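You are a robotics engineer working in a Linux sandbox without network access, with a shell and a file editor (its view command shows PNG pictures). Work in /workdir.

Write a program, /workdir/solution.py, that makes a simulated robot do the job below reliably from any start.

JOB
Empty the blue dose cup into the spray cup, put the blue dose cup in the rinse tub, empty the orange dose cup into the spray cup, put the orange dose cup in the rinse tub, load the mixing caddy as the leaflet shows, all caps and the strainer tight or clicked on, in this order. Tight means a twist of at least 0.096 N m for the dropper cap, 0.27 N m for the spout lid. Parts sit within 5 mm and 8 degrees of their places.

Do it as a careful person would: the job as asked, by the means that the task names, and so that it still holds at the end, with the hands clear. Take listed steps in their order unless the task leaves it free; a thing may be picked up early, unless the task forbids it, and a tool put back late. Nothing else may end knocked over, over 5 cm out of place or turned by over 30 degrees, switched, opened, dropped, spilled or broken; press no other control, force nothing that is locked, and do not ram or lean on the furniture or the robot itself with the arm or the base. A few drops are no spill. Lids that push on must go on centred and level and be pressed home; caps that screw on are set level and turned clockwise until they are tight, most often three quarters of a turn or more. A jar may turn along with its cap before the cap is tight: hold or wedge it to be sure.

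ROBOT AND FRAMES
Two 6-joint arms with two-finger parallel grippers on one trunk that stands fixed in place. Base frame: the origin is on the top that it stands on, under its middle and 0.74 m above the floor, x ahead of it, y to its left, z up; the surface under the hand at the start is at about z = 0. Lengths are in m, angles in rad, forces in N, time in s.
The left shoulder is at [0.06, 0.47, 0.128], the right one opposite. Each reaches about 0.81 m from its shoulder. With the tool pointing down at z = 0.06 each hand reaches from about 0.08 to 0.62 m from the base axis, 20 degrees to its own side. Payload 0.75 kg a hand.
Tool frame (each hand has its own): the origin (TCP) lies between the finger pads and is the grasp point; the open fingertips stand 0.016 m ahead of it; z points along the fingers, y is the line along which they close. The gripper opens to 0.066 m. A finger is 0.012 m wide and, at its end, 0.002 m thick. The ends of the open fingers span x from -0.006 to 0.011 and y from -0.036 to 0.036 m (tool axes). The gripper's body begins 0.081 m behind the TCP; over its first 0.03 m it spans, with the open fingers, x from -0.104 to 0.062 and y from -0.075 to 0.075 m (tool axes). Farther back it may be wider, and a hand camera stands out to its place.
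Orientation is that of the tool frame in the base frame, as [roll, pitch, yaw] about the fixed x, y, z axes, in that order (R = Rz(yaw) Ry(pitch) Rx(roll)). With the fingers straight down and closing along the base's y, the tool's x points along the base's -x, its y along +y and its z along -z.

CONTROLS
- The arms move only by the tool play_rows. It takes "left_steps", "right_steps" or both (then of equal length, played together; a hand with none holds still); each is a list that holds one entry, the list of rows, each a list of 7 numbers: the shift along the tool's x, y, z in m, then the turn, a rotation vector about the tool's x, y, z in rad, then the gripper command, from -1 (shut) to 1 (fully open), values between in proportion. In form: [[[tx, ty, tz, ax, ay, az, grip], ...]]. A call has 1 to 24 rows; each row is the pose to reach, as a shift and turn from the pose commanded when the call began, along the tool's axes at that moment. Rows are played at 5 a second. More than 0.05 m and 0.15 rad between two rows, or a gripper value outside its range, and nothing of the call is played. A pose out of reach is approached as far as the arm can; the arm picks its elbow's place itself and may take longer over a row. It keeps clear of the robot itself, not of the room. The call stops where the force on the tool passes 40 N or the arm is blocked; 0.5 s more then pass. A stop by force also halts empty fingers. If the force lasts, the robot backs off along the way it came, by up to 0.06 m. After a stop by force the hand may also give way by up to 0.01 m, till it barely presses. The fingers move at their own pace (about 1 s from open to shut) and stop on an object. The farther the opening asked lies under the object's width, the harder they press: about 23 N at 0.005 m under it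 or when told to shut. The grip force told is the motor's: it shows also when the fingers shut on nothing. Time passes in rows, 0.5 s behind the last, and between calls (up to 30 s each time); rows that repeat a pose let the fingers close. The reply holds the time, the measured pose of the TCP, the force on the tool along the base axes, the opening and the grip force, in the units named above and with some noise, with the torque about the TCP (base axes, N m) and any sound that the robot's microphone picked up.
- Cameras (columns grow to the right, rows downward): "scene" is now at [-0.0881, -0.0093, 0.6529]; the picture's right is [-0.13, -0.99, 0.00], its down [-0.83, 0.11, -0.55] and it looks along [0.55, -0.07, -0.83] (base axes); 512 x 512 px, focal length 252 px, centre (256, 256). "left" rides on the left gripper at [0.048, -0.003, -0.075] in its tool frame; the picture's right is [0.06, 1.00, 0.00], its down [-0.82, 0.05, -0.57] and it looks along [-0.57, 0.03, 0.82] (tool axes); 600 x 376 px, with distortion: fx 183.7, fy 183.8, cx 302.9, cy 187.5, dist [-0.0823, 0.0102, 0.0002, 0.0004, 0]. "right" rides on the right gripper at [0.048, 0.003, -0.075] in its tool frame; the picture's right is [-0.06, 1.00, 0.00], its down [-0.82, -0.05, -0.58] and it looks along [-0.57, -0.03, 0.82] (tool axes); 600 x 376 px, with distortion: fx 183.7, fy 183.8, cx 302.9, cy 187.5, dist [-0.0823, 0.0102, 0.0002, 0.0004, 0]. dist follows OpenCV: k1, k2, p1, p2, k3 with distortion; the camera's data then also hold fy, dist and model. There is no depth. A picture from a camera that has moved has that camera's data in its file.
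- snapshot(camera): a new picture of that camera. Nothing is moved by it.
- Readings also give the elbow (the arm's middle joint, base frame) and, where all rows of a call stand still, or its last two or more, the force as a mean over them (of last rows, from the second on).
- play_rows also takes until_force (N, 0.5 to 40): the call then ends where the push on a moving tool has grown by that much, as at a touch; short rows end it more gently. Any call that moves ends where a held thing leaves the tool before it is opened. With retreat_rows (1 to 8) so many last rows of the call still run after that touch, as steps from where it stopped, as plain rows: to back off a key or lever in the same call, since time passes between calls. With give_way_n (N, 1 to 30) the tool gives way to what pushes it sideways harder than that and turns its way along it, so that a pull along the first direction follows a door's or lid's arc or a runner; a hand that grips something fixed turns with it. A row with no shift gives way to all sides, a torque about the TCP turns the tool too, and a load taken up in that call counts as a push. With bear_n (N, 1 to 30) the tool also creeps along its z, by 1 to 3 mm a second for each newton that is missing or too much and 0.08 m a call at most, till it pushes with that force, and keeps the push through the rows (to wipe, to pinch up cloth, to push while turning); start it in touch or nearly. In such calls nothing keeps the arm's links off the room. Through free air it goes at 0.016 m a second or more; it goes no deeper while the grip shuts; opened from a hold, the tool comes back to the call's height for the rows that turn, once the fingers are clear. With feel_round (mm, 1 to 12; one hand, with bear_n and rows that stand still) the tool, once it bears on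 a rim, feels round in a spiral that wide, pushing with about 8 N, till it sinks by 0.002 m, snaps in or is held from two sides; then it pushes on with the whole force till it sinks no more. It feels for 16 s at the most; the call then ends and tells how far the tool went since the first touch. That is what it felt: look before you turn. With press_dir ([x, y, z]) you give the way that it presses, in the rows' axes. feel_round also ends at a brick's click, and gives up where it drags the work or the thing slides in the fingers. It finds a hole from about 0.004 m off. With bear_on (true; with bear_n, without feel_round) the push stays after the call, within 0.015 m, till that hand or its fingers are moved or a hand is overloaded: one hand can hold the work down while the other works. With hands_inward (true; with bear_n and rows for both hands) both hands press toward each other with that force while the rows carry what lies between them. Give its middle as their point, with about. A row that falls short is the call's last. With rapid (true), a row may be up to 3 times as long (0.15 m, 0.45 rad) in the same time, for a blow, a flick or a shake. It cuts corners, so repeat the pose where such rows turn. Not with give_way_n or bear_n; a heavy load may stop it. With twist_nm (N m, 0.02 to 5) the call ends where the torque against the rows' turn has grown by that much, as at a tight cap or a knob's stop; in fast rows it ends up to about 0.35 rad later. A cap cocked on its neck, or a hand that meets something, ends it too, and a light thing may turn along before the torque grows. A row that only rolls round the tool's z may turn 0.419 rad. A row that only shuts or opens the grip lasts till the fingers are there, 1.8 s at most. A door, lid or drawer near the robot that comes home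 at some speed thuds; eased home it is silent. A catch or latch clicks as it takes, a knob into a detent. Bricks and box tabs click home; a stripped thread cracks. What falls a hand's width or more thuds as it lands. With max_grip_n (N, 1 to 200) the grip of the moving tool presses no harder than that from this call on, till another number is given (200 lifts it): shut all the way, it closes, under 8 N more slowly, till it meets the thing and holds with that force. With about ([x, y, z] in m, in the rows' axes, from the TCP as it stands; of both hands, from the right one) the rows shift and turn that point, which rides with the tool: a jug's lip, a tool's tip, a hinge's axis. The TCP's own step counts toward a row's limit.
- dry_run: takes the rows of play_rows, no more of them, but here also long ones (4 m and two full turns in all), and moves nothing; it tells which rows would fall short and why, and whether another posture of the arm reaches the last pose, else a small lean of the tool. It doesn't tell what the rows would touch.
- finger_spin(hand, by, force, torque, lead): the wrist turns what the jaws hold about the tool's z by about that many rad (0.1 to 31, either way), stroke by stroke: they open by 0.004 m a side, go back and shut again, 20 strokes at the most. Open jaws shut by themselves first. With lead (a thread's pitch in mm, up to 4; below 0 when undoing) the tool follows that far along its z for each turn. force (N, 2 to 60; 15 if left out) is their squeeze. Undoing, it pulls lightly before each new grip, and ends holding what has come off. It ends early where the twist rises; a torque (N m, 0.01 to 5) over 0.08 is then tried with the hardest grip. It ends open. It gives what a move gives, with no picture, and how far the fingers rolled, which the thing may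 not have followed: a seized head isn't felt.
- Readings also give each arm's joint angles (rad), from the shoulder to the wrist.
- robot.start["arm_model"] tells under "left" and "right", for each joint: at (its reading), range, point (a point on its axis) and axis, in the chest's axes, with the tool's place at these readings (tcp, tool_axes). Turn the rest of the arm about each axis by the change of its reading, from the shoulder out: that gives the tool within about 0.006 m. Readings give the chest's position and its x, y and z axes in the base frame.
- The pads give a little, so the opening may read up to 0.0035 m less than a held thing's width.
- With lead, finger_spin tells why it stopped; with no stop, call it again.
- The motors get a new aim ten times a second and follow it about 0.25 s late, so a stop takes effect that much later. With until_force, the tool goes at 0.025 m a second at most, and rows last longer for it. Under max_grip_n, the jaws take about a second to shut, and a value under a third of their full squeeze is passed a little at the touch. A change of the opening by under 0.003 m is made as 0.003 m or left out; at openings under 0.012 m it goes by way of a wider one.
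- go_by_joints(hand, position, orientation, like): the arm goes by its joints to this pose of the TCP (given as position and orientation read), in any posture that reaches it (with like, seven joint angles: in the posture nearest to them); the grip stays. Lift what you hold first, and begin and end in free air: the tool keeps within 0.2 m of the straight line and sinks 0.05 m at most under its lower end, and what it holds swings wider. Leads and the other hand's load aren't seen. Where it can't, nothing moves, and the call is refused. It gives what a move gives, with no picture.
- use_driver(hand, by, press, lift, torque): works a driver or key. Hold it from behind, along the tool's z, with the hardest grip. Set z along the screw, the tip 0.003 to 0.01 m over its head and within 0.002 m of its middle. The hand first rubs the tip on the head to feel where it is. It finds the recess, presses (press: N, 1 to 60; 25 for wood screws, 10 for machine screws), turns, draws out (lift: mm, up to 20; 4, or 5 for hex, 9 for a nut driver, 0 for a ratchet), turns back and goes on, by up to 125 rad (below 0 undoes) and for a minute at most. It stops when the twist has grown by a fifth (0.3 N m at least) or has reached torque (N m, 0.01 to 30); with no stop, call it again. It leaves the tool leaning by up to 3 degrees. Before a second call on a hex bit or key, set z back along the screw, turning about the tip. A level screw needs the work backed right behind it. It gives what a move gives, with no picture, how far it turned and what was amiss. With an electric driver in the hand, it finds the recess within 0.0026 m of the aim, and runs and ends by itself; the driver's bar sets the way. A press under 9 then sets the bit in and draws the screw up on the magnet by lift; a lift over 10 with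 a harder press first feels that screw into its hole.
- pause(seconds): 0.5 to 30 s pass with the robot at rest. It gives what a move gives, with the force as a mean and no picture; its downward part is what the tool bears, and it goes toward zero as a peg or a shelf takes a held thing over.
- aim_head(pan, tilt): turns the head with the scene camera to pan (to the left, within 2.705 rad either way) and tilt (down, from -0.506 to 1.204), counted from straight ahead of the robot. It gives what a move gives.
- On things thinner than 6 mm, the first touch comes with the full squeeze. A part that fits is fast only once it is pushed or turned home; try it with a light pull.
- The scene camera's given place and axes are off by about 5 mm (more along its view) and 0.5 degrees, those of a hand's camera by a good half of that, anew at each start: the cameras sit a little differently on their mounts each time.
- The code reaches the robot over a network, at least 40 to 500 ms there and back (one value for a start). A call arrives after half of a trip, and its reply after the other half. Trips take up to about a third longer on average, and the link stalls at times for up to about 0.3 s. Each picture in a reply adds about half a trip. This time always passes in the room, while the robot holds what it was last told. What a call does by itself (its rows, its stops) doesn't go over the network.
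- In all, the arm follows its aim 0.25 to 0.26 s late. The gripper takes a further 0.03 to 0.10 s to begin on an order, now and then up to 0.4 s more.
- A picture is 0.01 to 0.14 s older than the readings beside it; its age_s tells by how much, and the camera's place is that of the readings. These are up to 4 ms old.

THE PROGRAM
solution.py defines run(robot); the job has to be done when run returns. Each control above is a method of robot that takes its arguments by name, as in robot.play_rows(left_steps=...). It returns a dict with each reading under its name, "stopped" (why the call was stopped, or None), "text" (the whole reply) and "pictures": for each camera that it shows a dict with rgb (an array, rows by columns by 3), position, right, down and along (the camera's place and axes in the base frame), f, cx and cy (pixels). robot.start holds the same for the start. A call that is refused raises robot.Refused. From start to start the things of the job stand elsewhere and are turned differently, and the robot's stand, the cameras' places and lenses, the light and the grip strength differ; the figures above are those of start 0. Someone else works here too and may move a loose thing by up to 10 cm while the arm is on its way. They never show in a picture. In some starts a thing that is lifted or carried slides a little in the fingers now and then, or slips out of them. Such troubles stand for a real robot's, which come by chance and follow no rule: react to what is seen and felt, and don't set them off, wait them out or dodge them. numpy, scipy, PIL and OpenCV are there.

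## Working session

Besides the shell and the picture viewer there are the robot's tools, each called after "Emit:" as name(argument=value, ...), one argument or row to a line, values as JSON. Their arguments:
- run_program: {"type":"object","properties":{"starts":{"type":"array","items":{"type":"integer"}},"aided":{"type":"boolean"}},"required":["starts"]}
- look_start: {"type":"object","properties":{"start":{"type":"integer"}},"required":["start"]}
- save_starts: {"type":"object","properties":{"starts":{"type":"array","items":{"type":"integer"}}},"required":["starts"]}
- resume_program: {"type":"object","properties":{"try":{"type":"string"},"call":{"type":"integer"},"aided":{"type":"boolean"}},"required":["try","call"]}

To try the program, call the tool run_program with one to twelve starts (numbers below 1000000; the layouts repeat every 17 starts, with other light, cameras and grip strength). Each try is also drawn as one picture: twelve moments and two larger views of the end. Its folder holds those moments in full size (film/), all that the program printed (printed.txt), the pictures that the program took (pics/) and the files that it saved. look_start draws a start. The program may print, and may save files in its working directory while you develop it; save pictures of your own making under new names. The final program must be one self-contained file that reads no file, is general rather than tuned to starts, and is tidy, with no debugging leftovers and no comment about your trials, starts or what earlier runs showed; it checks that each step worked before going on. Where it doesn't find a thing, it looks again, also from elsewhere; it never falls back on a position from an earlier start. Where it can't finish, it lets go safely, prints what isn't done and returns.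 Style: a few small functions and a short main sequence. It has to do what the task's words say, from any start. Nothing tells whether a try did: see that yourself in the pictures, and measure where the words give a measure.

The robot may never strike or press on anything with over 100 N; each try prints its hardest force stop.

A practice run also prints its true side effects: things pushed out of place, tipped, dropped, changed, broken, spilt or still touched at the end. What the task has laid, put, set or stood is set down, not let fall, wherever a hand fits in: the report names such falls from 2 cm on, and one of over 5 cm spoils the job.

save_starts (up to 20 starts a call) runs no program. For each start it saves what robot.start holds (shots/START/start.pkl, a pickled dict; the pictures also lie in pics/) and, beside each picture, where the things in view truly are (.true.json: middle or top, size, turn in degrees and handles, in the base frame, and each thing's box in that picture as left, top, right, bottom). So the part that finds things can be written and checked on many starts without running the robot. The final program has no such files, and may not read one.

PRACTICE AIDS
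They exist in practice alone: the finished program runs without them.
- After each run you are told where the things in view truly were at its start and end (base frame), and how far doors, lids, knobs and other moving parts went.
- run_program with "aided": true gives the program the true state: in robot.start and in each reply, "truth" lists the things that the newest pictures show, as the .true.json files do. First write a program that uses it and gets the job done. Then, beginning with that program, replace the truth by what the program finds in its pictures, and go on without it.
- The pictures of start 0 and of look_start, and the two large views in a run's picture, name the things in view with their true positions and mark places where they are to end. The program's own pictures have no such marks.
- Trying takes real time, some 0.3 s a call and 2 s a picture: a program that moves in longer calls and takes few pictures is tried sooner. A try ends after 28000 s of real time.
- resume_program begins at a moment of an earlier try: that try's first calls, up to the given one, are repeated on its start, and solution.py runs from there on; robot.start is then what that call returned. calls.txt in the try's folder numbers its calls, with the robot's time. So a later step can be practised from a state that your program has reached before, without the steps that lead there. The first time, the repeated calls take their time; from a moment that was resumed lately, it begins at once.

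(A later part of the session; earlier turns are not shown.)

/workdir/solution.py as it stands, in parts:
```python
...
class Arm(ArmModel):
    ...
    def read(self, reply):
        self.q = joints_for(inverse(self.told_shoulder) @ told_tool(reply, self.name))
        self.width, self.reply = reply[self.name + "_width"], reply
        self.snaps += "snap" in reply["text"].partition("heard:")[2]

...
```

View /workdir/runs/065_start193/film.png

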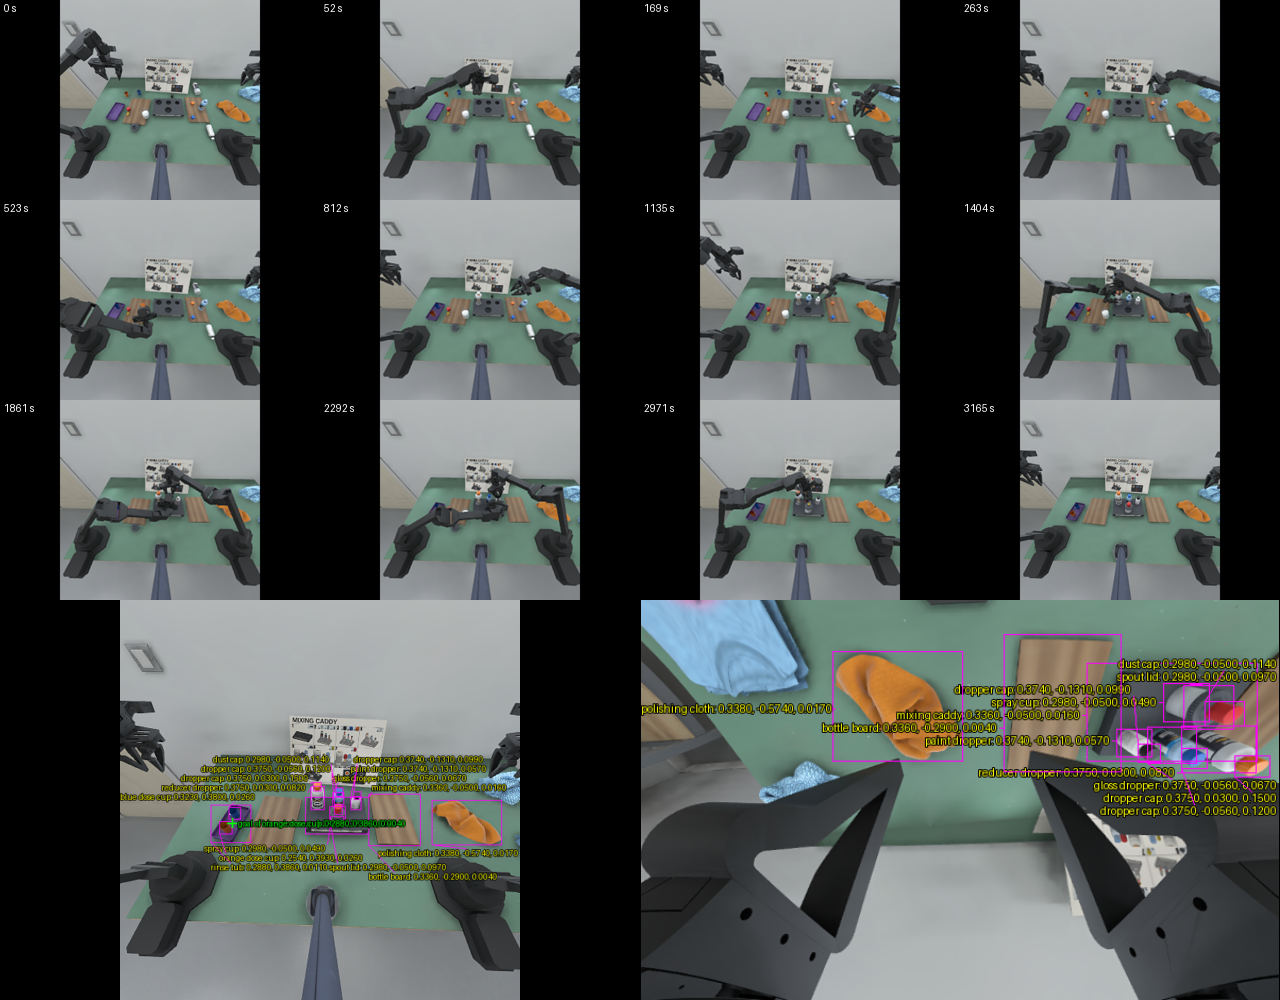

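View /tmp/a.png

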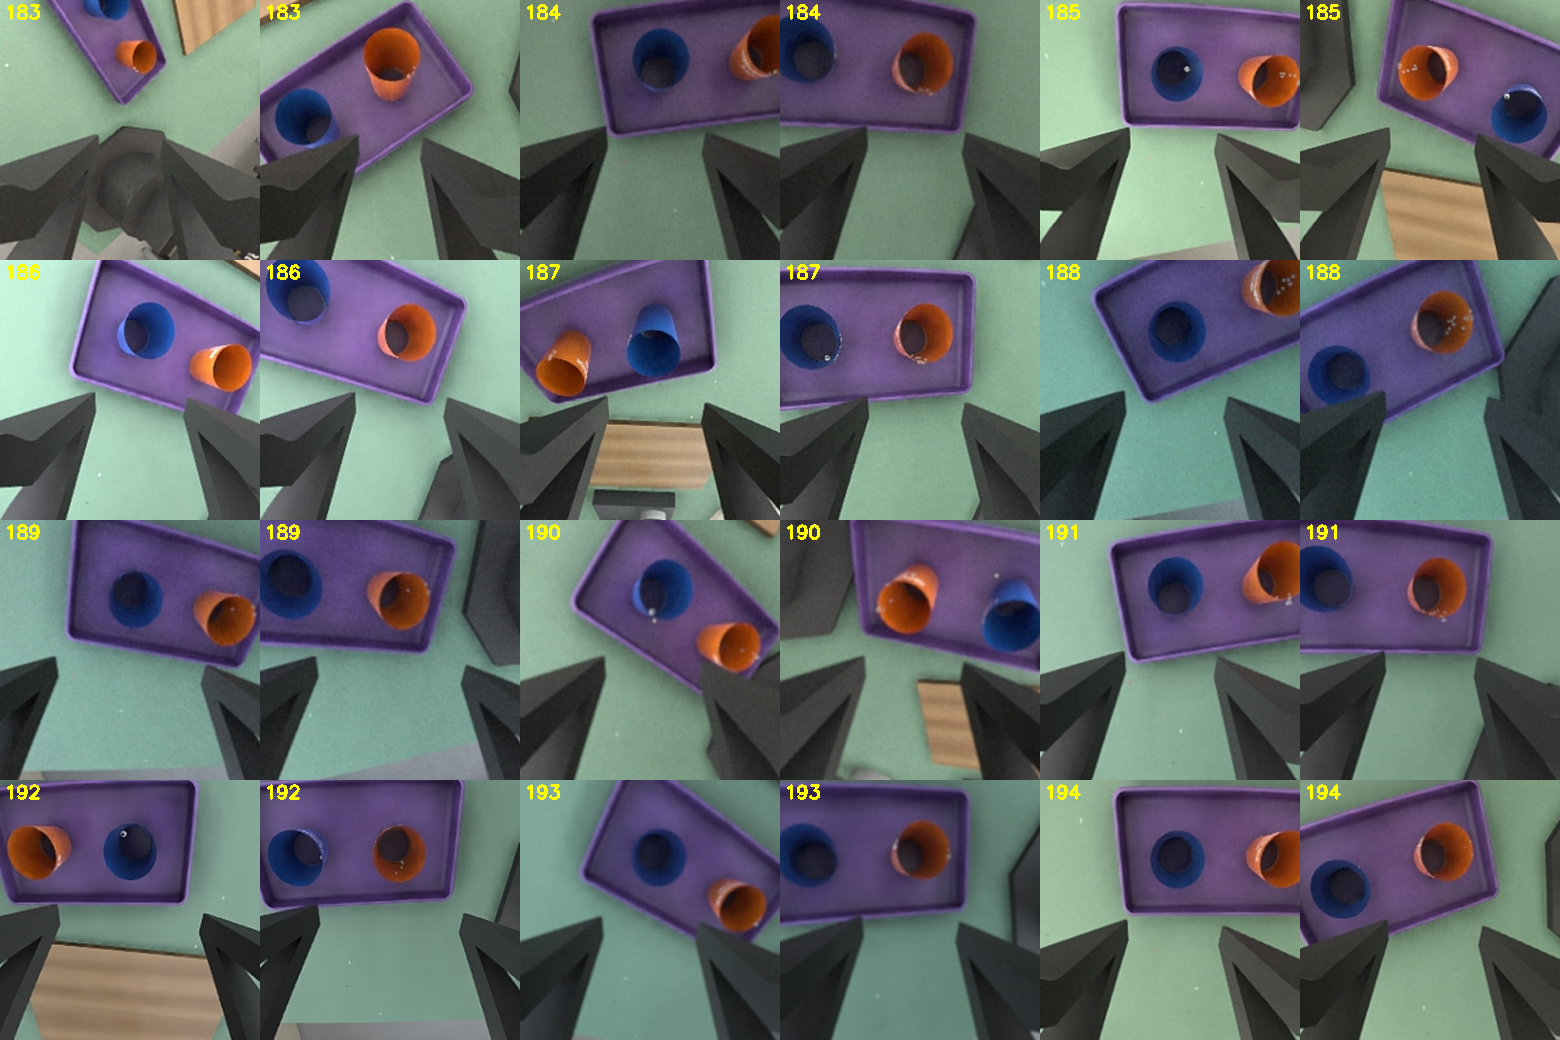

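```bash
cd /workdir; cmp solution.py runs/065_start194/solution.py && echo same; python3 -c "import ast;ast.parse(open('solution.py').read());print('ok')"; grep -n -E "open\(|pickle|truth|imwrite|\.save\(" solution.py | head; cat runs/065_start*/printed.txt | wc -c
```

```text
same
ok
0
```

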